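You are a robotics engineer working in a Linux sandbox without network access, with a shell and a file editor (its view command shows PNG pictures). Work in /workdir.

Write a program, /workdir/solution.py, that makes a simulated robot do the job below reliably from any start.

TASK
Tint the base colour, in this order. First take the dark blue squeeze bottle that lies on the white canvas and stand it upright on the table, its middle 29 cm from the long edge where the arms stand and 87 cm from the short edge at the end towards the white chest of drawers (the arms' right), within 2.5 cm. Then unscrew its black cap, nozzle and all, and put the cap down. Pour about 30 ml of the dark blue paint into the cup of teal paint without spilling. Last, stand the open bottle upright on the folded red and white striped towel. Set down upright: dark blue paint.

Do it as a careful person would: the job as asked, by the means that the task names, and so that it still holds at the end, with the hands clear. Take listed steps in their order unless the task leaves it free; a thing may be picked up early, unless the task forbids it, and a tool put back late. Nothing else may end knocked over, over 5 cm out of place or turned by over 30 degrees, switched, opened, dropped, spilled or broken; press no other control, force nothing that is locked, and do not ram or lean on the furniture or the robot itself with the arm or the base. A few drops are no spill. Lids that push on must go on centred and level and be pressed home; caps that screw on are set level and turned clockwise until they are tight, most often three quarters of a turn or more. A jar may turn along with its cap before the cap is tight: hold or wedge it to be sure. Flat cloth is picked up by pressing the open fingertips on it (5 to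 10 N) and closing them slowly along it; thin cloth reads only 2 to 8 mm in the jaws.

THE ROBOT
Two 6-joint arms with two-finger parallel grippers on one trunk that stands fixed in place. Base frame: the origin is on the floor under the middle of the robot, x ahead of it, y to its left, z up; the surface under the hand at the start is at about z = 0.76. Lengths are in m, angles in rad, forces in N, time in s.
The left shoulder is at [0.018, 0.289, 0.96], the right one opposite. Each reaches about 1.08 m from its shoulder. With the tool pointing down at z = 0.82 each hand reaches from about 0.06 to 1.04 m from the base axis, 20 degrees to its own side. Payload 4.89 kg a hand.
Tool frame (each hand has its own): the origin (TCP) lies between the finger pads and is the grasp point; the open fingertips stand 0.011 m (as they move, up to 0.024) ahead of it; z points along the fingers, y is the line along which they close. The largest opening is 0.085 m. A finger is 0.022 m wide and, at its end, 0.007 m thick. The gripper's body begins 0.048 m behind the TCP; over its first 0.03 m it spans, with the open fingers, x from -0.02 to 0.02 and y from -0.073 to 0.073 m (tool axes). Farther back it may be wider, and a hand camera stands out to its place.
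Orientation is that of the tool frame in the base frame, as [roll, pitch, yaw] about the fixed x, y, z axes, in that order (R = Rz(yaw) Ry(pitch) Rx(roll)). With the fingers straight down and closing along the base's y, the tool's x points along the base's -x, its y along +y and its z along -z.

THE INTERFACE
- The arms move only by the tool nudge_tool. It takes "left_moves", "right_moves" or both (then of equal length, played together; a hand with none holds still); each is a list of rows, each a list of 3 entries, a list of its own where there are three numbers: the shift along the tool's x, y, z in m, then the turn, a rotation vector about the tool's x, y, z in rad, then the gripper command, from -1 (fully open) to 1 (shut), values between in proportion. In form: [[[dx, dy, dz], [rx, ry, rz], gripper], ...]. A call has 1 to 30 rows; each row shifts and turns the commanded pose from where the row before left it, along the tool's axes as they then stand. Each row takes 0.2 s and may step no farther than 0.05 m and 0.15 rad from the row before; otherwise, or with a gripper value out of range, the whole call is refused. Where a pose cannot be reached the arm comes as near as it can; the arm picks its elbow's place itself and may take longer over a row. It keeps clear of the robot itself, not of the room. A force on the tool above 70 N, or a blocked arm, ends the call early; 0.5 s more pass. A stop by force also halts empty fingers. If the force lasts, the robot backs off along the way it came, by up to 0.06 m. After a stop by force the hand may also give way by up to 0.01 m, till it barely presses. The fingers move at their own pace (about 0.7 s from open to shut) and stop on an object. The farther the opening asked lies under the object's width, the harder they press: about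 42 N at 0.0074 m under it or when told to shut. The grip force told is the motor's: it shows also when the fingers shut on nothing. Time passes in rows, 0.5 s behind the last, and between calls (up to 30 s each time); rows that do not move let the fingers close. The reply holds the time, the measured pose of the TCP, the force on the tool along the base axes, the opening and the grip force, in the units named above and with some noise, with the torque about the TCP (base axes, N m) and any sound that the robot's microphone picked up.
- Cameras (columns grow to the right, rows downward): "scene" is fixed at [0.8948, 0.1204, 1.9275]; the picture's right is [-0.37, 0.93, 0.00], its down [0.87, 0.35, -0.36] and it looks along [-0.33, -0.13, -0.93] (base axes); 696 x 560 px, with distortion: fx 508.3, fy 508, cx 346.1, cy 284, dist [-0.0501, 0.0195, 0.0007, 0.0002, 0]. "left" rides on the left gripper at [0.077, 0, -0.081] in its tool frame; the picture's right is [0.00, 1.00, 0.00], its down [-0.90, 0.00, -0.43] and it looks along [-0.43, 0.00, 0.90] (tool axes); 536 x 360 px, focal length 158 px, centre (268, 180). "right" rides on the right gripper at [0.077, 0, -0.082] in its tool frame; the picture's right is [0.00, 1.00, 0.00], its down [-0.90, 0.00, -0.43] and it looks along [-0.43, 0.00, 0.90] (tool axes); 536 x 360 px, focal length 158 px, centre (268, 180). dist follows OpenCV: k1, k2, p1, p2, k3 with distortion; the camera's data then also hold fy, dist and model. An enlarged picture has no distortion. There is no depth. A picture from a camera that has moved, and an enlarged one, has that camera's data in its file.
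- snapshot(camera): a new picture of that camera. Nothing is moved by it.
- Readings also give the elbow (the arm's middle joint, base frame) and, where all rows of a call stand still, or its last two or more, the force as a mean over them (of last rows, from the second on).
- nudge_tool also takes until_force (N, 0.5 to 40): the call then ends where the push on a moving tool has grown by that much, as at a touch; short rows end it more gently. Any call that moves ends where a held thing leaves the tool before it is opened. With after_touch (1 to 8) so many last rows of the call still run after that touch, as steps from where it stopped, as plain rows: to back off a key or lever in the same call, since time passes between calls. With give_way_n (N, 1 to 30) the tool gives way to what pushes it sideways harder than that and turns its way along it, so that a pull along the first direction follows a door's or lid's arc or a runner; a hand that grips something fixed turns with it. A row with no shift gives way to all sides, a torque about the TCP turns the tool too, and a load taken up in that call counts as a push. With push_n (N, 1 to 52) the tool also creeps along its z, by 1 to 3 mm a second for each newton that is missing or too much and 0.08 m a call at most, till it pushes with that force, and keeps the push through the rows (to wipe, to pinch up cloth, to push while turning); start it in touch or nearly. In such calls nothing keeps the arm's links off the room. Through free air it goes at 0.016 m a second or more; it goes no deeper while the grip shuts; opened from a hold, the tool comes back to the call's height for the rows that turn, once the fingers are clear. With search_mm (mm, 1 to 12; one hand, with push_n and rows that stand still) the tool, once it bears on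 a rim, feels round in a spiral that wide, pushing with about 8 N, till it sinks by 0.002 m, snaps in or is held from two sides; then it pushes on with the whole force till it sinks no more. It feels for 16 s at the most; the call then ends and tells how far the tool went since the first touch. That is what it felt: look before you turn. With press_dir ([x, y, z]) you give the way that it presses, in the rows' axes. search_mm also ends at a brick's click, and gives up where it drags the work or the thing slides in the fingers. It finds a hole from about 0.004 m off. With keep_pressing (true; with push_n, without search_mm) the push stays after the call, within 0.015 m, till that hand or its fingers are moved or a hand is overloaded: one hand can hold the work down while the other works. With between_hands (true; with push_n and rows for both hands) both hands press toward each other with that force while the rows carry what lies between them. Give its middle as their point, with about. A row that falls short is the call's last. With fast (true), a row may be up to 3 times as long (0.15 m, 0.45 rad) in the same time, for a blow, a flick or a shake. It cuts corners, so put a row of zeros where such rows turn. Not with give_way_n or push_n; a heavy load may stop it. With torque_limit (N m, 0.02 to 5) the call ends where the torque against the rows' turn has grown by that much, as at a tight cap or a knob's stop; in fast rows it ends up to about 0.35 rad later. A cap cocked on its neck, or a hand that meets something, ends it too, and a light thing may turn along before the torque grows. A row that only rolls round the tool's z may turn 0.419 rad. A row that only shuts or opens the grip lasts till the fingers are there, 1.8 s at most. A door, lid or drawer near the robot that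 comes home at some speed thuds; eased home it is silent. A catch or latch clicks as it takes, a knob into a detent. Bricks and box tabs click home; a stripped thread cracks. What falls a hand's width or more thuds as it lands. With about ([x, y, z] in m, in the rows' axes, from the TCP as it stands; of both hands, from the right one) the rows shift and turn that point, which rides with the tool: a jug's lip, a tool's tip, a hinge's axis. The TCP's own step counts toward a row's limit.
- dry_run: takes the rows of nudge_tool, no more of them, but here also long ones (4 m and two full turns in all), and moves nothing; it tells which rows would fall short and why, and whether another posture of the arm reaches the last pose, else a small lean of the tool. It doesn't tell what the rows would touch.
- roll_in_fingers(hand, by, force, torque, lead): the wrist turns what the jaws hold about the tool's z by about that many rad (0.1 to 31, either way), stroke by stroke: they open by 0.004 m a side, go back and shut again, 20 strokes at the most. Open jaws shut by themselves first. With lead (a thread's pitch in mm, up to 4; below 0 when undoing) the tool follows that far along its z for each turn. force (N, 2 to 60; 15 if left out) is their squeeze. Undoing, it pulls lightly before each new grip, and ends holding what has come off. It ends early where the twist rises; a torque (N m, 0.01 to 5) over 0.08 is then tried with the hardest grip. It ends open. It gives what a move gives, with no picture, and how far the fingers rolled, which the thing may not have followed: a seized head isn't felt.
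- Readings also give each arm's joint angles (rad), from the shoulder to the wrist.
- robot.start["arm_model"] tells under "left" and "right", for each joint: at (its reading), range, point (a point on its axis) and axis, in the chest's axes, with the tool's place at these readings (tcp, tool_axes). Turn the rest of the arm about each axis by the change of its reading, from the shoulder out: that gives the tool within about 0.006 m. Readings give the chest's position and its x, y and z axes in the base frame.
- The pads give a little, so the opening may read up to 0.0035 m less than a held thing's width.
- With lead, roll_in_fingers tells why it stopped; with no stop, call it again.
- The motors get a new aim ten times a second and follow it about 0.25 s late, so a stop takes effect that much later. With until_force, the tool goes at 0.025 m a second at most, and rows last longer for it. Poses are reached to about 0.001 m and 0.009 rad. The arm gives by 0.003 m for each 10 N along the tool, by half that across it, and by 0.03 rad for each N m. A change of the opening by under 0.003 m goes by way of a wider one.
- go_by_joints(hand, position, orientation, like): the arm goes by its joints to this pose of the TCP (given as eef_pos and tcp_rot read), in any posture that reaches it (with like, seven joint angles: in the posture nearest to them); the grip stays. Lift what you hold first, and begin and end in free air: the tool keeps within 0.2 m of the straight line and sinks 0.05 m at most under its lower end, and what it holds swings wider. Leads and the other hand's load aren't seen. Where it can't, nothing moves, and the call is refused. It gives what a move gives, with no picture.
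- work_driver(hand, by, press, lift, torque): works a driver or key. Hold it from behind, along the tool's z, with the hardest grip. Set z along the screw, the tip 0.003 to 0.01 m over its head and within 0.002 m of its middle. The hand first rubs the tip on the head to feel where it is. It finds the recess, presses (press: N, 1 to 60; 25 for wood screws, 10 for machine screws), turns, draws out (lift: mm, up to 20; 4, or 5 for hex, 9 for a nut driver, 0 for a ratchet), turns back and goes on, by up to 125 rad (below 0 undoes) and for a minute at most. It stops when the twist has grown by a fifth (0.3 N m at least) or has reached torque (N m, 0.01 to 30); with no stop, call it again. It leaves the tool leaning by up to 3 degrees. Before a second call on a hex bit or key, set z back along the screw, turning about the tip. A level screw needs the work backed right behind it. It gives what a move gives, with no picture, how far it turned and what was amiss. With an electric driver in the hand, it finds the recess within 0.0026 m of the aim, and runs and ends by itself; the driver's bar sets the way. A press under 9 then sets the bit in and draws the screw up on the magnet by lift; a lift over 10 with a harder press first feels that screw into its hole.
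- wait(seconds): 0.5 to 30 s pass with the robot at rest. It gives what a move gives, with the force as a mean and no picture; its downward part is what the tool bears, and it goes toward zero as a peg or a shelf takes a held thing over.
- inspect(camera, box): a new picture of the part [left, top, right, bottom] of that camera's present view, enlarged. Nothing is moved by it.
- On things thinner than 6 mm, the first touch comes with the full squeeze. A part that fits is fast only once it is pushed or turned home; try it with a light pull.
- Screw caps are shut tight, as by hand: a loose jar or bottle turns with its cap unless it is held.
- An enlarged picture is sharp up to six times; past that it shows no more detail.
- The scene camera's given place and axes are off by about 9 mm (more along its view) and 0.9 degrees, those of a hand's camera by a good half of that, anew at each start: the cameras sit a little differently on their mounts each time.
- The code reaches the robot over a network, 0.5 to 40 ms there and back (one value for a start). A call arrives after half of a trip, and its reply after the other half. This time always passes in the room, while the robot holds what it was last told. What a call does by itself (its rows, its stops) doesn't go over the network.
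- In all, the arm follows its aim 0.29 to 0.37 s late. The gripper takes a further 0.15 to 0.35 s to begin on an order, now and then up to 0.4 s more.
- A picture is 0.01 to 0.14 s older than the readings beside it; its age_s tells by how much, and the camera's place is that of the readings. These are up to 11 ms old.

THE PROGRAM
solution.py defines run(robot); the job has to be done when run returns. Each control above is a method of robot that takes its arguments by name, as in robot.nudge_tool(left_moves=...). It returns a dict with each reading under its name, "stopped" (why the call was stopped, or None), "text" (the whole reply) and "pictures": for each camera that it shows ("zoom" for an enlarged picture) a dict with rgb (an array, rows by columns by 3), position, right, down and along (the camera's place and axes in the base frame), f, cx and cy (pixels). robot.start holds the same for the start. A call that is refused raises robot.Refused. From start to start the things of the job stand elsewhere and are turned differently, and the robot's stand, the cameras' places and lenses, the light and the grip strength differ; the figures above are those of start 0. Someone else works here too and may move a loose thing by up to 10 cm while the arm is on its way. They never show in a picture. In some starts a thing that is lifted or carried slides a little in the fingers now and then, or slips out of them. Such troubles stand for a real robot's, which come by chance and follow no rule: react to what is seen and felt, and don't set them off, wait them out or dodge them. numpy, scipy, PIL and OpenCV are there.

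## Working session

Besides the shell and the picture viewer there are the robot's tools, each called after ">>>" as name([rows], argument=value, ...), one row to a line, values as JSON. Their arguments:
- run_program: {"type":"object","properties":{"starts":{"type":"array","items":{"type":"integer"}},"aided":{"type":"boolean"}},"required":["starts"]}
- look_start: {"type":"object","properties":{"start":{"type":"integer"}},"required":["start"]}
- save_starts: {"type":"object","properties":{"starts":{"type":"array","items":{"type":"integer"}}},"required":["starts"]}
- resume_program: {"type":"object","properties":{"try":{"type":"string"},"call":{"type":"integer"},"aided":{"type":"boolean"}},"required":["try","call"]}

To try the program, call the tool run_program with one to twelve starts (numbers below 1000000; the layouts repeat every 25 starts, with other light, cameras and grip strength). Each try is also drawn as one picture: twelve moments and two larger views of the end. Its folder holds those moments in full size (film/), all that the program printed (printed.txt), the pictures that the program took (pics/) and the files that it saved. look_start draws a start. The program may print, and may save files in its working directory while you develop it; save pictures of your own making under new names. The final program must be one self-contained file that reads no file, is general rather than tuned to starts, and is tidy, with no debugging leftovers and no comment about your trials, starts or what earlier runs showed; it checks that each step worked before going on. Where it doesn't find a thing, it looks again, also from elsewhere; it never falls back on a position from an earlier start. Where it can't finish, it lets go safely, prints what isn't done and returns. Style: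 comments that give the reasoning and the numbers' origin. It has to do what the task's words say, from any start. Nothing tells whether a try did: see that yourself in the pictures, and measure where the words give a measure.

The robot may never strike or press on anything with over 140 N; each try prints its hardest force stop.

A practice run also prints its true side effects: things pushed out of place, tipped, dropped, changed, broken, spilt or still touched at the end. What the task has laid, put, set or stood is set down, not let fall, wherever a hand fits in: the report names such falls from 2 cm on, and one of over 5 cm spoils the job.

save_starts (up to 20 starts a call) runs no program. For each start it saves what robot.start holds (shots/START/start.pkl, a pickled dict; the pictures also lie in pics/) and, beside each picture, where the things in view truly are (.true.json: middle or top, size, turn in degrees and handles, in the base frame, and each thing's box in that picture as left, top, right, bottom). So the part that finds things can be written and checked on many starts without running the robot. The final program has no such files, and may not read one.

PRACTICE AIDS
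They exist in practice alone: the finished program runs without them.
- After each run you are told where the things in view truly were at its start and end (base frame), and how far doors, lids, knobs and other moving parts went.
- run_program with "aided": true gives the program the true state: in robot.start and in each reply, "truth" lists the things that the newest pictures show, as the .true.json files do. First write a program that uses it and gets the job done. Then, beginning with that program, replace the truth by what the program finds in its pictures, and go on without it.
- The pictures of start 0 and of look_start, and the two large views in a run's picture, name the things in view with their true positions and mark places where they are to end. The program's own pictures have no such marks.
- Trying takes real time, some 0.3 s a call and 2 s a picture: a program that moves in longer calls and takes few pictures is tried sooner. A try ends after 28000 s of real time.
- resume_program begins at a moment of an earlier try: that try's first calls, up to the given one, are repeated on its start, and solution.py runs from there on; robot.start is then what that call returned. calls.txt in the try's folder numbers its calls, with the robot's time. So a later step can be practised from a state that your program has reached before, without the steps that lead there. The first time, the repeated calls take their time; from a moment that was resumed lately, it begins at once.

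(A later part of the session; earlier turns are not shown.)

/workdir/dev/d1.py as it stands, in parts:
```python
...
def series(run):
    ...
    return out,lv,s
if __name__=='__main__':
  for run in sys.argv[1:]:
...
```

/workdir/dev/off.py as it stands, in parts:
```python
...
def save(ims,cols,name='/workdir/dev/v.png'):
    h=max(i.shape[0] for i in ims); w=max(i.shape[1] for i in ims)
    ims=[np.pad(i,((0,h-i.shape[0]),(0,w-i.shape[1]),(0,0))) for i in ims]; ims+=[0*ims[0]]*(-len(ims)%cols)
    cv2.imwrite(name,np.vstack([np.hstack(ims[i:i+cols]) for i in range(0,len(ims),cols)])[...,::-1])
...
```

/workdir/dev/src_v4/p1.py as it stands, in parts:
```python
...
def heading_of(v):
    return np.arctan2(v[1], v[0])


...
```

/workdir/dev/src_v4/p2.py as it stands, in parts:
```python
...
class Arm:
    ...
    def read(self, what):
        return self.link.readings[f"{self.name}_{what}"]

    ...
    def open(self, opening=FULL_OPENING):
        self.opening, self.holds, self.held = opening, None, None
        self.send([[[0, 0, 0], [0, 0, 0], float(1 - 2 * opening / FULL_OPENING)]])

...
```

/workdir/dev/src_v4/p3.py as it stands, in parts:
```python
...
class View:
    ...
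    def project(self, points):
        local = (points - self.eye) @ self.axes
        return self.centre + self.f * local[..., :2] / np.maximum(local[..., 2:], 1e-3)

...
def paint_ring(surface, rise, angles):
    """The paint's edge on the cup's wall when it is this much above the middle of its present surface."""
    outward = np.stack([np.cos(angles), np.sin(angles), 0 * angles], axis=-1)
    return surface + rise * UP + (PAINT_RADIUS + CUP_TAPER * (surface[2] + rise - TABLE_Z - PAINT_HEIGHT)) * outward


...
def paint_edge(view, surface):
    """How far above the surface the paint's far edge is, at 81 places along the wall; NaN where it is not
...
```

```bash
cd /workdir; cat > dev/d2.py <<'EOF'
exec(open('/workdir/dev/d1.py').read().split("if __name__")[0])
ims=[]
for run in sys.argv[1:]:
    out,lv,s=series(run)
    b=paint_edge(lv[0][1],s)
    for n,v in [lv[0],lv[-3],lv[-2],lv[-1]]:
        e=paint_edge(v,s); ang=heading_of(s-v.eye)+np.linspace(-1,1,81)
        im=np.ascontiguousarray(v.rgb.astype(np.uint8))
        for a,r in zip(ang,e):
            if np.isfinite(r):
                p=v.project(paint_ring(s,r,np.array([a])))[0]; cv2.circle(im,tuple(p.round().astype(int).tolist()),1,(255,0,0),-1)
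        cv2.putText(im,f'{run[-3:]} {n}',(4,14),0,.45,(255,0,0))
        ims.append(im[:, 90:450]); print(n,np.round(1000*(e-b),1)[::5])
save(ims,4)
EOF
python3 dev/d2.py runs/026_start300 runs/026_start306 runs/026_start301
```

```text
109 [0. 0. 0. 0. 0. 0. 0. 0. 0. 0. 0. 0. 0. 0. 0. 0. 0.]
142 [6.  6.3 4.8 4.6 4.7 4.6 4.7 4.6 3.9 4.1 4.4 4.9 5.  5.2 5.2 4.7 4.6]
145 [6.3 6.5 5.2 4.8 4.7 5.3 4.8 4.5 8.5 4.5 4.8 4.9 5.2 5.1 5.3 5.2 5.3]
148 [7.  6.8 5.6 5.5 6.  5.5 6.1 5.2 5.  5.1 5.8 6.4 7.6 6.4 6.5 5.9 5.7]
110 [nan nan nan  0.  0.  0.  0.  0.  0.  0.  0.  0.  0.  0.  0.  0.  0.]
155 [nan nan nan 5.2 4.9 5.  4.9 4.8 4.5 4.8 5.2 4.9 4.8 5.3 5.5 5.6 5.3]
158 [nan nan nan 5.5 5.2 5.1 5.4 5.1 4.7 4.9 5.7 5.3 4.8 5.3 5.5 5.5 5.3]
162 [nan nan nan nan 6.1 6.2 5.9 5.2 5.  5.8 6.4 6.4 5.6 6.1 7.6 6.8 6.6]
108 [0. 0. 0. 0. 0. 0. 0. 0. 0. 0. 0. 0. 0. 0. 0. 0. 0.]
142 [6.  6.1 5.8 5.1 4.3 4.9 4.2 4.5 5.1 4.5 4.3 5.1 4.7 4.8 4.7 4.3 4.2]
145 [7.  6.8 6.3 5.2 5.  4.9 4.8 4.9 5.2 4.8 4.9 5.3 5.  5.2 5.1 5.  5.3]
148 [9.6 6.8 6.4 7.2 5.1 8.1 5.3 5.1 7.  8.2 5.3 7.7 5.2 5.5 5.1 5.3 5.3]
```

View /workdir/dev/v.png

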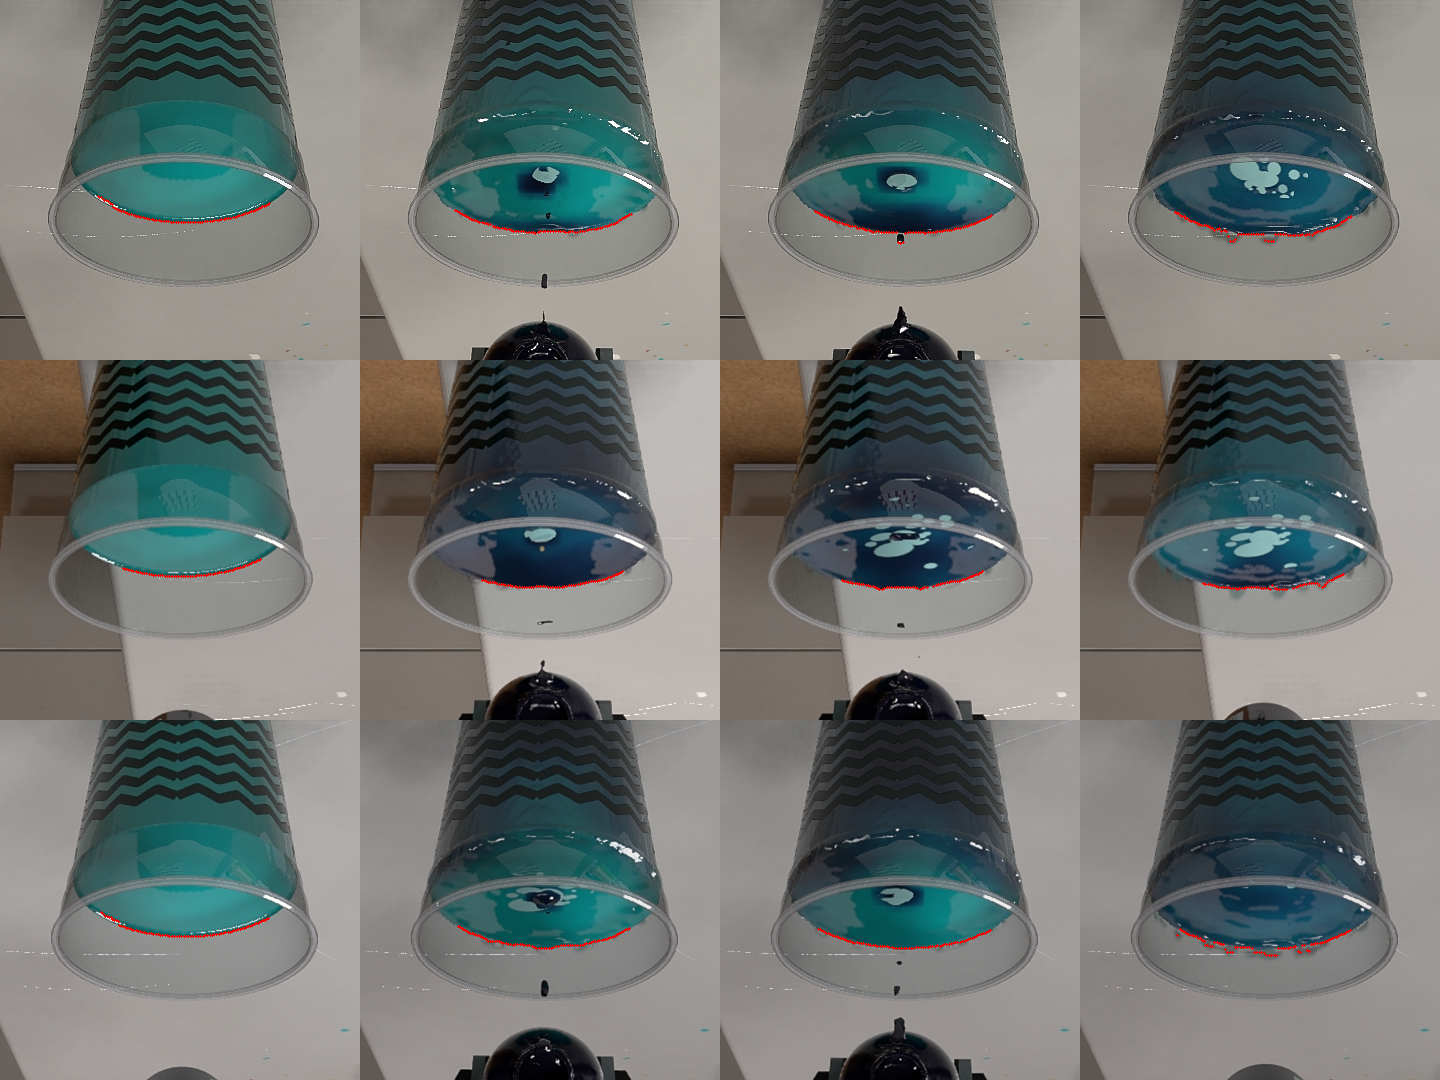

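```bash
cd /workdir; ls dev; cat dev/mk.sh; grep -l -i "dump" dev/*.py; for s in 300 306 304 302; do grep -n wait runs/026_start$s/calls.txt; done
```

```text
M.pkl
R.pkl
a1.py
a10.py
a2.py
a3.py
a4.py
a5.py
a6.py
a7.py
a8.py
a9.py
b1.py
b2.py
b3.py
b4.py
b5.py
base.py
c1.py
d1.py
d2.py
e1.py
e2.py
e3.py
e4.py
e5.py
e6.py
e7.py
fh.py
g1.py
g2.py
g3.py
g4.py
g5.py
idx.pkl
k1.py
k2.py
k3.py
kin.py
list.py
m0.png
m18.png
m9.png
mk.sh
mont.py
off.py
solution_v4.py
src_v1
src_v2
src_v3
src_v4
sum.sh
t1.py
t2.py
t3.py
t4.py
t5.py
t6.py
t7.py
tap.py
v.png
wrap.py
x1.py
x2.py
x3.py
#!/bin/bash
# mk.sh dry|wet|final
cd /workdir
if [ "$1" = final ]; then cat src/p1.py src/p2.py src/p3.py src/p4.py > solution.py
else (cat src/p1.py src/p2.py src/p3.py src/p4.py dev/tap.py; echo "KEEP=True; DRY=$([ $1 = dry ] && echo True || echo False)"; cat dev/wrap.py $2) > solution.py; fi
python3 -c "import solution" && rm -rf __pycache__
dev/a2.py
dev/a3.py
dev/base.py
dev/c1.py
dev/t1.py
dev/wrap.py
dev/x1.py
125:125 177.3 s wait
138:138 178.4 s wait
122:122 170.7 s wait
122:122 172.6 s wait
```

```bash
cd /workdir; cat src/p1.py
```

```text
"""Tint the base colour.

The right hand takes the dark blue bottle off the canvas, stands it on the mark and holds it while the
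left hand unscrews the cap and puts it down. The right hand then pours, while the left hand's camera
reads the paint's level in the cup, and stands the bottle on the towel. Everything is located in
pictures; every path is first tried on a ball model of the arms. Units: m, rad, N, s, ml.
"""
from collections import namedtuple
from copy import copy
from itertools import product

import cv2
import numpy as np
from scipy.ndimage import gaussian_filter1d, map_coordinates, maximum_filter1d
from scipy.spatial.transform import Rotation

deg = np.radians
UP = np.array([0.0, 0.0, 1.0])

# ---- What the task gives.
TABLE_Z = 0.76                      # only a guide: every set-down is by touch
MARK_FROM_LONG_EDGE, MARK_FROM_SHORT_EDGE = 0.29, 0.87
DOSE, LEEWAY = 30.0, 3.5            # less than the leeway is not topped up: that could not be done finer
FULL_OPENING = 0.085
PAD_HALF_WIDTH, PAD_THICKNESS = 0.011, 0.007

# ---- Sizes of the things, measured in enlarged pictures. Lengths on the bottle count from its foot.
RADIUS = 0.0218
BODY = np.array([(0.0, 0.0185), (0.001, 0.0205), (0.0035, RADIUS), (0.094, RADIUS), (0.099, 0.0208),
                 (0.104, 0.0178), (0.108, 0.0132)])                                  # (length, radius)
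CAP = np.array([(0.111, 0.0118), (0.1245, 0.0118)])
NOZZLE = np.array([(0.115, 0.009), (0.149, 0.003)])                                  # a cone inside cap and nozzle
MOUTH, MOUTH_RADIUS = 0.122, 0.009
NECK = np.array([(0.111, MOUTH_RADIUS), (MOUTH, MOUTH_RADIUS)])
CUP_HEIGHT, CUP_RADIUS = 0.112, 0.045
PAINT_HEIGHT, PAINT_RADIUS, CUP_TAPER = 0.087, 0.0386, 0.14     # one ring of the inner wall, and its slope
MENISCUS = 0.0009       # the still paint's edge climbs the wall by so much; the first drops shake it down
TOWEL_SIDE, TOWEL_HEIGHT = 0.16, 0.018
CANVAS_HEIGHT = 0.088
EDGE_INSET = 0.005      # seen from above, the table's bright top ends this far inside its edges

# ---- How the bottle is held.
GRIP_AT = 0.052         # at its centre of mass, so that its weight does not swivel it between the pads
LEAN = deg(30)          # the fingers point this far towards its foot. Upright, the hand then slants down
#                         by as much: wrist and camera stay off the table, the wrist off its singularity
SLIDE = 0.025           # room kept under the carried bottle, in case it slides down in the fingers
HOVER = 0.042           # a set-down is felt from this height on: the slide, and a clearance


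class Trouble(Exception):
    """A step did not work out, but a new look and another attempt may mend it."""


class Lost(Trouble):
    """What the hand held has left it."""


class OutOfReach(Trouble):
    """This hand has no clear way to where it is needed."""


class GiveUp(Exception):
    """The job cannot be finished."""


# ======================================================================================== geometry

Pose = namedtuple("Pose", "p R")


def unit(v):
    return v / np.linalg.norm(v)


def rotation(vector):
    return cv2.Rodrigues(np.asarray(vector, float))[0]


def turn_of(R):
    return Rotation.from_matrix(R).as_rotvec()


def flat(heading):
    """The level unit vector with this heading."""
    return np.array([np.cos(heading), np.sin(heading), 0.0])


def heading_of(v):
    return np.arctan2(v[1], v[0])


def wrap(angle):
    return (angle + np.pi) % (2 * np.pi) - np.pi


def at_height(point, z):
    return np.array([point[0], point[1], z])


def apart(a, b):
    """The distance seen from above."""
    return float(np.hypot(a[0] - b[0], a[1] - b[1]))


def shifted(pose, by):
    return Pose(pose.p + by, pose.R)


def backed(pose, by):
    """The pose drawn back along the fingers."""
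    return shifted(pose, -by * pose.R[:, 2])


def fanned(first, step, count):
    """Angles to try: the first, then ever farther to either side of it."""
    return [first + step * k * sign for k in range(count + 1) for sign in ((-1, 1) if k else (1,))]


def pointing(heading, slant):
    """The tool's axes when it points along a heading, slanting down; its camera is below or behind."""
    z = flat(heading) * np.cos(slant) - UP * np.sin(slant)
    y = np.cross(UP, flat(heading))
    return np.column_stack([np.cross(y, z), y, z])


STRAIGHT_DOWN = pointing(0.0, np.pi / 2)


def fingertip(opening):
    """How far the fingertips stand ahead of the TCP: 11 mm open, 24 mm shut, on the arc of a 57 mm link."""
    return 0.011 + 0.0572 * (np.sqrt(1 - (opening / 2 / 0.0572 - 0.103) ** 2) - 0.768)


class Bottle(namedtuple("Bottle", "foot axis")):
    """The middle of a bottle's foot and the direction towards its cap, in the base or in a tool frame."""

    def at(self, length):
        return self.foot + length * self.axis

    def reversed(self):
        """The bottle with its body in the same place and its cap at the other end."""
        return Bottle(self.at(0.1), -self.axis)

    def in_base(self, pose):
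        return Bottle(pose.p + pose.R @ self.foot, pose.R @ self.axis)

    @property
    def tilt(self):
        return float(np.arccos(np.clip(self.axis[2], -1, 1)))

    @property
    def stands(self):
        return self.tilt < deg(45)

    def balls(self, slide=0.0):
        """Balls (x, y, z, radius) round the bottle, and round its foot after a slide, as far as it stands."""
        lowest = 0.02 - slide * max(self.axis[2], 0)
        return np.array([[*self.at(s), r] for s, r in ((lowest, 0.026), (0.02, 0.026), (0.055, 0.026),
                                                       (0.09, 0.026), (0.118, 0.014), (0.142, 0.01))])


def grip(lean=LEAN, ahead=0.007):
    """A bottle in the tool frame. With its axis 7 mm ahead of the TCP the palm is clear of it and the
    fingertips stay 3 mm above what it lies on."""
    axis = np.array([-np.cos(lean), 0.0, -np.sin(lean)])
    return Bottle(np.array([0.0, 0.0, ahead]) - GRIP_AT * axis, axis)


def lean_of(held):
    return float(np.arcsin(-held.axis[2]))


def holding(held, point, heading, tilt=0.0, length=0.0, roll=0.0):
    """The tool pose that brings the held bottle's axis, at this length, to a point, with the bottle
    tilted from upright towards the heading and the hand rolled about its axis."""
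    def frame(axis, across):
        across = unit(across - axis * (across @ axis))
        return np.column_stack([axis, across, np.cross(axis, across)])

    axis = UP * np.cos(tilt) + flat(heading) * np.sin(tilt)
    across = rotation(axis * roll) @ np.cross(UP, flat(heading))
    R = frame(axis, across) @ frame(held.axis, np.array([0.0, 1.0, 0.0])).T
    return Pose(point - R @ held.at(length), R)


def pouring(held, cup, heading, tilt):
    """The tool pose for a tilt over the cup. The lip stays 5 mm past the cup's middle, because a slow
    stream clings to the neck and leaves it farther back, and just so high that whatever of the bottle is
    within 7 cm behind the lip clears the rim: with room for a slide at first, by 14 mm once it pours."""
    back = np.linspace(0, MOUTH, 62)
    below = np.interp(MOUTH - back, [0.094, 0.112], [RADIUS - MOUTH_RADIUS, 0.001])
    behind = back * np.sin(tilt) - below * np.cos(tilt)
    drop = (back * np.cos(tilt) + below * np.sin(tilt))[behind < 0.07].max()
    margin = np.interp(tilt, deg([0, 45, 70]), [SLIDE + 0.032, SLIDE + 0.005, 0.014])
    lip = at_height(cup, TABLE_Z + CUP_HEIGHT + drop + margin) + 0.005 * flat(heading)
    mouth = lip + MOUTH_RADIUS * (UP * np.sin(tilt) - flat(heading) * np.cos(tilt))
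    return holding(held, mouth, heading, tilt, MOUTH)


def over_lying(bottle, lean, roll, opening):
    """The deepest grasp of a lying bottle that keeps the fingertips off its support, and the hold it gives."""
    heading = heading_of(bottle.axis)
    R = holding(grip(lean), bottle.foot, heading, np.pi / 2, roll=roll).R
    corners = [R @ (x, side * (w / 2 + PAD_THICKNESS), fingertip(w)) for w in (opening, 2 * RADIUS)
               for x in (-PAD_HALF_WIDTH, PAD_HALF_WIDTH) for side in (-1, 1)]
    spare = 0.001 if roll else 0.003        # a rolled hand has only 6 mm of pad to spare for the bottle
    held = grip(lean, max(0.007, (min(c[2] for c in corners) + RADIUS - spare) / R[2, 2]))
    return holding(held, bottle.at(GRIP_AT), heading, np.pi / 2, GRIP_AT, roll), held
```

```bash
cd /workdir; cat src/p2.py
```

```text
# ======================================================================================== the arms

Plan = namedtuple("Plan", "margin poses q")     # the least clearance on the way, the way, the last joints
NO_PLAN = Plan(-1.0, [], None)
MAST_RADIUS = 0.04                              # of the post between the shoulders, as far as dry_run shuns it
ROOMY, TIGHT = 0.025, 0.006                     # a clearance that ends the search, and the least allowed


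def best_of(options, enough=ROOMY):
    """The first of (margin, ...) options with enough room, else the roomiest one, if that will do."""
    best = None
    for option in options:
        if option[0] >= enough:
            return option
        if option[0] >= TIGHT and (best is None or option[0] > best[0] + 0.002):
            best = option
    return best


def ball_gap(a, b):
    return float((np.linalg.norm(a[:, None, :3] - b[None, :, :3], axis=2) - a[:, None, 3] - b[None, :, 3]).min())


class Room:
    """Where things are, as far as they have been seen, and how far a set of balls is from them."""

    def __init__(self):
        self.long_edge = self.short_edge = self.canvas_edge = None      # an x, a y and an x
        self.mark = self.cup = self.towel = self.cap = self.bottle = None

    def on_table(self, point):
        """Whether a point is over the free strip of the table, between its long edge and the canvas."""
        return self.long_edge < point[0] < (self.canvas_edge or 2) and 0 < point[1] - self.short_edge < 2

    def support(self, point):
        """The height of what is under a point, or None off the table."""
        if self.canvas_edge is not None and 0 <= point[0] - self.canvas_edge < 0.35:
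            return TABLE_Z + CANVAS_HEIGHT
        if self.towel is not None and apart(point, self.towel) < 0.55 * TOWEL_SIDE:
            return TABLE_Z + TOWEL_HEIGHT
        return TABLE_Z if self.on_table(point) else None

    def patches(self, near, size):
        """Eight places on the table that are free this far round, the nearest to a point first."""
        taken = [(self.cup, CUP_RADIUS + 0.04), (self.towel, 0.72 * TOWEL_SIDE), (self.cap, 0.04)]
        steps = 0.06 * np.arange(-6, 7)
        places = [at_height(near, TABLE_Z) + (x, y, 0) for x in steps for y in steps
                  if self.long_edge + size + 0.03 < near[0] + x < self.canvas_edge - size - 0.03]
        free = [place for place in places if all(at is None or apart(place, at) > r + size for at, r in taken)]
        return sorted(free, key=lambda place: apart(place, near))[:8]

    def boxes(self, skip):
        """(low corner, high corner, allowance): the allowance is for level tops, whose height is well known."""
        boxes = [((-0.1, -0.56, 0), (0.17, 0.56, 0.81), 0.0),           # the robot's beam
                 ((self.long_edge or 0.2, -2, 0), (2, 2, TABLE_Z), 0.015)]
        if self.short_edge is not None:
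            # The chest of drawers is beyond the short edge; tall supplies stand in the far corner.
            boxes.append(((-2, -2, 0), (2, self.short_edge - 0.10, 1.2), 0.0))
            boxes.append(((self.long_edge + 0.5, -2, 0), (2, self.short_edge + 0.3, 1.07), 0.0))
        if self.canvas_edge is not None:
            top = TABLE_Z + CANVAS_HEIGHT + (0 if "row" in skip else 2 * RADIUS)
            boxes.append(((self.canvas_edge, -2, 0), (2, 2, top), 0.015 if "row" in skip else 0.005))
        posts = {"cup": (self.cup, CUP_RADIUS, CUP_HEIGHT), "cap": (self.cap, 0.015, 0.045),
                 "towel": (self.towel, 0.6 * TOWEL_SIDE, TOWEL_HEIGHT)}
        for name, (place, r, height) in posts.items():
            if place is not None and name not in skip:
                boxes.append(((place[0] - r, place[1] - r, 0), (place[0] + r, place[1] + r, TABLE_Z + height),
                              0.015 if name == "towel" else 0.0))
        return [np.array(column, float) for column in zip(*boxes)]

    def clearance(self, balls, skip=()):
        low, high, allowance = self.boxes(skip)
        centres = balls[:, None, :3]
        outside = np.maximum(np.maximum(low - centres, centres - high), 0)
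        gaps = np.linalg.norm(outside, axis=2) - balls[:, None, 3]
        gap = np.minimum(gaps + allowance, 3 * gaps).min()
        if self.bottle is not None and "bottle" not in skip:
            gap = min(gap, ball_gap(balls, self.bottle.balls()))
        return float(gap)


class Link:
    """The robot's controls and its newest readings."""

    def __init__(self, robot):
        self.robot, self.readings = robot, robot.start

    def call(self, control, **arguments):
        try:
            reply = getattr(self.robot, control)(**arguments)
        except self.robot.Refused as refusal:
            self.readings = self.robot.wait(seconds=0.5)      # a call that was broken off may have moved an arm
            raise Trouble(f"{control} was refused ({refusal})") from None
        if "t" in reply:
            self.readings = reply
        return reply


class Arm:
    """One arm: its model, the planning of its paths and its moves."""

    JOINTS = [0, 1, 3, 4, 5, 6]         # of the seven readings; the third belongs to no joint
    CAMERA = np.array([0.077, 0.0, -0.081])
    CAMERA_TILT = np.arcsin(0.43)
    # Balls round the hand (x, y, z, radius in the tool frame): wrist, body, palm, camera, a box, knuckles.
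    HAND = np.array([(0, 0, -0.2, 0.043), (0, 0, -0.16, 0.043), (0, 0, -0.122, 0.043), (0, 0, -0.078, 0.03),
                     (0.083, 0, -0.1, 0.021), (-0.042, 0, -0.103, 0.027),
                     (0, 0.058, -0.078, 0.022), (0, -0.058, -0.078, 0.022)])

    def __init__(self, link, room, name):
        self.link, self.room, self.name = link, room, name
        self.other = None
        self.opening = FULL_OPENING     # as ordered
        self.holds = None               # the width of what it holds
        self.held = None                # the bottle in the tool frame, if that is what it holds
        self.missed = []                # aims that it fell short of, and that are not planned with again
        self.mount = np.zeros(4)        # the camera's error: a shift in its own axes, and a roll
        start = link.readings
        model, chest = start["arm_model"][name], np.array(start["chest axes"]).T
        self.q0, self.limits = np.array(model["at"])[self.JOINTS], np.array(model["range"])[self.JOINTS]
        self.limits[2] = 0.15, 2.78     # the elbow: short of stretched, and of the fold that dry_run objects to
        self.points = np.array(model["point"])[self.JOINTS] @ chest.T + start["chest position"]
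        self.axes = np.array([unit(chest @ a) for a in np.array(model["axis"])[self.JOINTS]])
        self.tool = Pose(chest @ model["tcp"] + start["chest position"],
                         Rotation.from_matrix(chest @ np.array(model["tool_axes"]).T).as_matrix())
        self.base = self.points[0]
        self.side = np.sign(self.base[1])               # 1 for the left arm, -1 for the right one
        self.first_pose, self.first_view = self.pose, View(start["pictures"][name])

    # ---- readings

    def read(self, what):
        return self.link.readings[f"{self.name}_{what}"]

    @property
    def pose(self):
        return Pose(np.array(self.read("eef_pos")), Rotation.from_euler("xyz", self.read("tcp_rot")).as_matrix())

    @property
    def q(self):
        return np.array(self.read("joint angles"))[self.JOINTS]

    @property
    def gap(self):
        return self.read("finger_gap")

    @property
    def bottle(self):
        return self.held and self.held.in_base(self.pose)

    # ---- model

    def chain(self, q):
        """The tool's pose, and a point and the direction of each joint's axis."""
        R, t, points, axes = np.eye(3), np.zeros(3), [], []
        for point, axis, angle in zip(self.points, self.axes, q - self.q0):
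            point, axis = R @ point + t, R @ axis
            points.append(point)
            axes.append(axis)
            turn = rotation(axis * angle)
            R, t = turn @ R, turn @ (t - point) + point
        return Pose(R @ self.tool.p + t, R @ self.tool.R), np.array(points), np.array(axes)

    def solve(self, pose, q):
        """The joints for a pose that is near the one of q (damped Newton steps), or None."""
        for _ in range(12):
            now, points, axes = self.chain(q)
            error = np.r_[pose.p - now.p, 0.3 * cv2.Rodrigues(pose.R @ now.R.T)[0].ravel()]
            if np.linalg.norm(error) < 5e-4:
                return q
            J = np.vstack([np.cross(axes, now.p - points).T, 0.3 * axes.T])
            step = J.T @ np.linalg.solve(J @ J.T + 1e-5 * np.eye(6), error)
            q = q + step * min(1.0, 0.4 / np.abs(step).max())
        return None

    def balls(self, q, opening):
        """Balls round the upper arm, round the rest of the arm with the hand, and round the fingers."""
        pose, (_, shoulder, elbow, wrist1, wrist2, wrist3), _ = self.chain(q)

        def row(a, b, count, radius):
            return np.column_stack([np.linspace(a, b, count), np.full(count, radius)])

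        def placed(balls):
            return np.column_stack([balls[:, :3] @ pose.R.T + pose.p, balls[:, 3]])

        fingers = np.array([(0, side * (opening / 2 + y), fingertip(opening) + z, r) for side in (-1, 1)
                            for y, z, r in ((0.005, -0.011, 0.012), (0.007, -0.03, 0.013), (0.022, -0.054, 0.019))])
        return (row(shoulder, elbow + wrist2 - wrist1, 7, 0.065),
                np.vstack([row(elbow, wrist1, 8, 0.052), row(wrist1, wrist2, 4, 0.052),
                           row(wrist2, wrist3, 3, 0.052), placed(self.HAND)]),
                placed(fingers))

    def body(self, q=None):
        return np.vstack(self.balls(self.q if q is None else q, self.gap))

    def between(self, a, b):
        """The pose at a share of the way from a to b. The turn is split into a heading and a tilt from
        straight down, so that an upright bottle stays upright, and the heading goes round on the side away
        from the last joint's stop, which lies opposite the arm's direction."""
        def numbers(pose):
            x, y, z, w = Rotation.from_matrix(pose.R @ STRAIGHT_DOWN.T).as_quat()
            outward = heading_of(pose.p - self.base)
            heading = outward + wrap(2 * np.arctan2(z, w) - outward)
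            return np.r_[pose.p, heading, turn_of(rotation(-heading * UP) @ pose.R @ STRAIGHT_DOWN.T)]

        first, change = numbers(a), numbers(b) - numbers(a)
        if np.linalg.norm(turn_of(a.R.T @ b.R)) < 0.2:
            change[3] = wrap(change[3])

        def at(share):
            n = first + share * change
            return Pose(n[:3], rotation(n[3] * UP) @ rotation(n[4:]) @ STRAIGHT_DOWN)

        return at, np.linalg.norm(change[:3]), np.linalg.norm(change[3:])

    # ---- planning

    def trace(self, poses, after=None, skip=(), other=None):
        """Follows straight legs through the poses in the model, from here or from the end of a plan.
        skip names what is meant to be near: things of the room, "fingers" or the "other" arm."""
        if after is NO_PLAN:
            return NO_PLAN
        pose, q = (self.pose, self.q) if after is None else (after.poses[-1], after.q)
        margin = 1.0 if after is None else after.margin
        opening = 0.058 if self.held else max(self.opening, self.holds or 0)
        other = self.other.body() if other is None else other
        for target in poses:
            at, length, angle = self.between(pose, target)
            count = int(np.ceil(max(length / 0.035, angle / 0.2, 1)))
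            for k in range(1, count + 1):
                pose = at(k / count)
                q = self.solve(pose, q)
                if q is None:
                    return NO_PLAN
                upper, lower, fingers = self.balls(q, opening)
                moving = lower if "fingers" in skip else np.vstack([lower, fingers])
                if self.held and "fingers" not in skip:
                    bottle = self.held.in_base(pose)
                    moving = np.vstack([moving, bottle.balls(SLIDE)])
                # Joint stops, a stretched elbow and a straight wrist count as 1 cm for each 0.05 rad left.
                joints = min((q - self.limits[:, 0]).min(), (self.limits[:, 1] - q).min(), np.sin(q[4]) - 0.3)
                whole = np.vstack([upper, moving])
                margin = min(margin, 0.2 * joints, self.room.clearance(moving[2:], skip),
                             (np.hypot(whole[:, 0], whole[:, 1]) - whole[:, 3]).min() - MAST_RADIUS,
                             ball_gap(lower[12:], upper) - 0.015,
                             1.0 if "other" in skip else ball_gap(whole, other) - 0.025)
                if margin < TIGHT:
                    return NO_PLAN
            if any(np.linalg.norm(target.p - p) < 0.02 and np.linalg.norm(target.R - R) < 0.2
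                   for p, R in self.missed):
                return NO_PLAN
        return Plan(margin, ([] if after is None else after.poses) + list(poses), q)

    def route(self, goal, after=None, **how):
        """The lowest way to a pose that is clear: straight, or up, across and down."""
        if after is NO_PLAN or np.linalg.norm(goal.p - 0.242 * goal.R[:, 2] - self.base) > 0.93:   # the wrist's reach
            return NO_PLAN
        here = self.pose if after is None else after.poses[-1]
        limit = 1.0 if after is None else after.margin
        start = Plan(1.0, [here], self.q if after is None else after.q)

        def ways():
            yield self.trace([goal], start, **how)
            top = max(here.p[2], goal.p[2])
            for z in (top, top + 0.03, top + 0.08, top + 0.15, top + 0.24):
                yield self.trace([Pose(at_height(here.p, z), here.R), Pose(at_height(goal.p, z), goal.R), goal],
                                 start, **how)

        way = best_of(ways())
        if way is None:
            return NO_PLAN
        return Plan(min(limit, way.margin), ([] if after is None else after.poses) + way.poses[1:], way.q)

    def viewing(self, target, distance, heading, elevation):
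        """The tool pose from which the camera sees a point 7 degrees off its axis, away from the fingers."""
        R = pointing(heading, elevation + self.CAMERA_TILT - deg(7))
        eye = target + distance * (UP * np.sin(elevation) - flat(heading) * np.cos(elevation))
        return Pose(eye - R @ self.CAMERA, R)

    def pixels(self, points):
        """Where points are in the camera's present picture."""
        in_tool = (points - self.pose.p) @ self.pose.R
        return self.first_view.remounted(self.mount).project(in_tool @ self.first_pose.R.T + self.first_pose.p)

    # ---- moves

    def send(self, rows, **options):
        reply = self.link.call("nudge_tool", **{f"{self.name}_moves": rows}, **options)
        if self.holds and self.gap < 0.6 * self.holds:
            self.holds = self.held = None
            raise Lost(f"the {self.name} hand has lost its hold")
        return reply["stopped"]

    def move(self, *poses, step=0.048, turn=0.14, ease=True, **options):
        """Straight legs through the poses, at most step and turn a row. Returns whether a touch ended it."""
        command = float(1 - 2 * self.opening / FULL_OPENING)
        pose, calls = self.pose, [[]]
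        for target in poses:
            at, length, angle = self.between(pose, target)
            rows = max(length / step, angle / turn) * (np.pi / 2 if ease else 1)
            parts = int(rows // 30) + 1
            count = int(rows / parts) + 1
            shares = np.arange(1, count + 1) / count
            if ease:                                    # a cosine profile starts and stops without a jolt
                shares = (1 - np.cos(np.pi * shares)) / 2
            for part in range(parts):
                if len(calls[-1]) + count > 30:
                    calls.append([])
                for share in shares:
                    new = at((part + share) / parts)
                    calls[-1].append([(pose.R.T @ (new.p - pose.p)).tolist(),
                                      turn_of(pose.R.T @ new.R).tolist(), command])
                    pose = new
        for rows in calls:
            stopped = self.send(rows, **options)
            if stopped and "until_force" in options:
                return True
            if stopped:
                raise Trouble(f"the {self.name} arm was stopped ({stopped})")
        if np.linalg.norm(self.pose.p - pose.p) > 0.015:
            self.missed += poses
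            raise Trouble(f"the {self.name} arm fell short of its aim")
        return False

    def settle(self, pose):
        """Long moves end up to 2 mm off; a short one takes that out."""
        if np.linalg.norm(self.pose.p - pose.p) > 0.0007:
            self.move(pose)

    def go(self, goal, step=0.048, **how):
        plan = self.route(goal, **how)
        if plan is NO_PLAN:
            raise Trouble(f"the {self.name} arm has no clear way")
        self.move(*plan.poses, step=step)

    def open(self, opening=FULL_OPENING):
        self.opening, self.holds, self.held = opening, None, None
        self.send([[[0, 0, 0], [0, 0, 0], float(1 - 2 * opening / FULL_OPENING)]])

    def shut(self, width):
        """Shuts the fingers and tells whether they hold something of this width (the pads give 3.5 mm)."""
        self.opening = 0.0
        self.send([[[0, 0, 0], [0, 0, 0], 1.0]])
        if -0.004 < self.gap - width < 0.003 and self.read("grasp_force") > 5:
            self.holds = width
        return self.holds is not None
```

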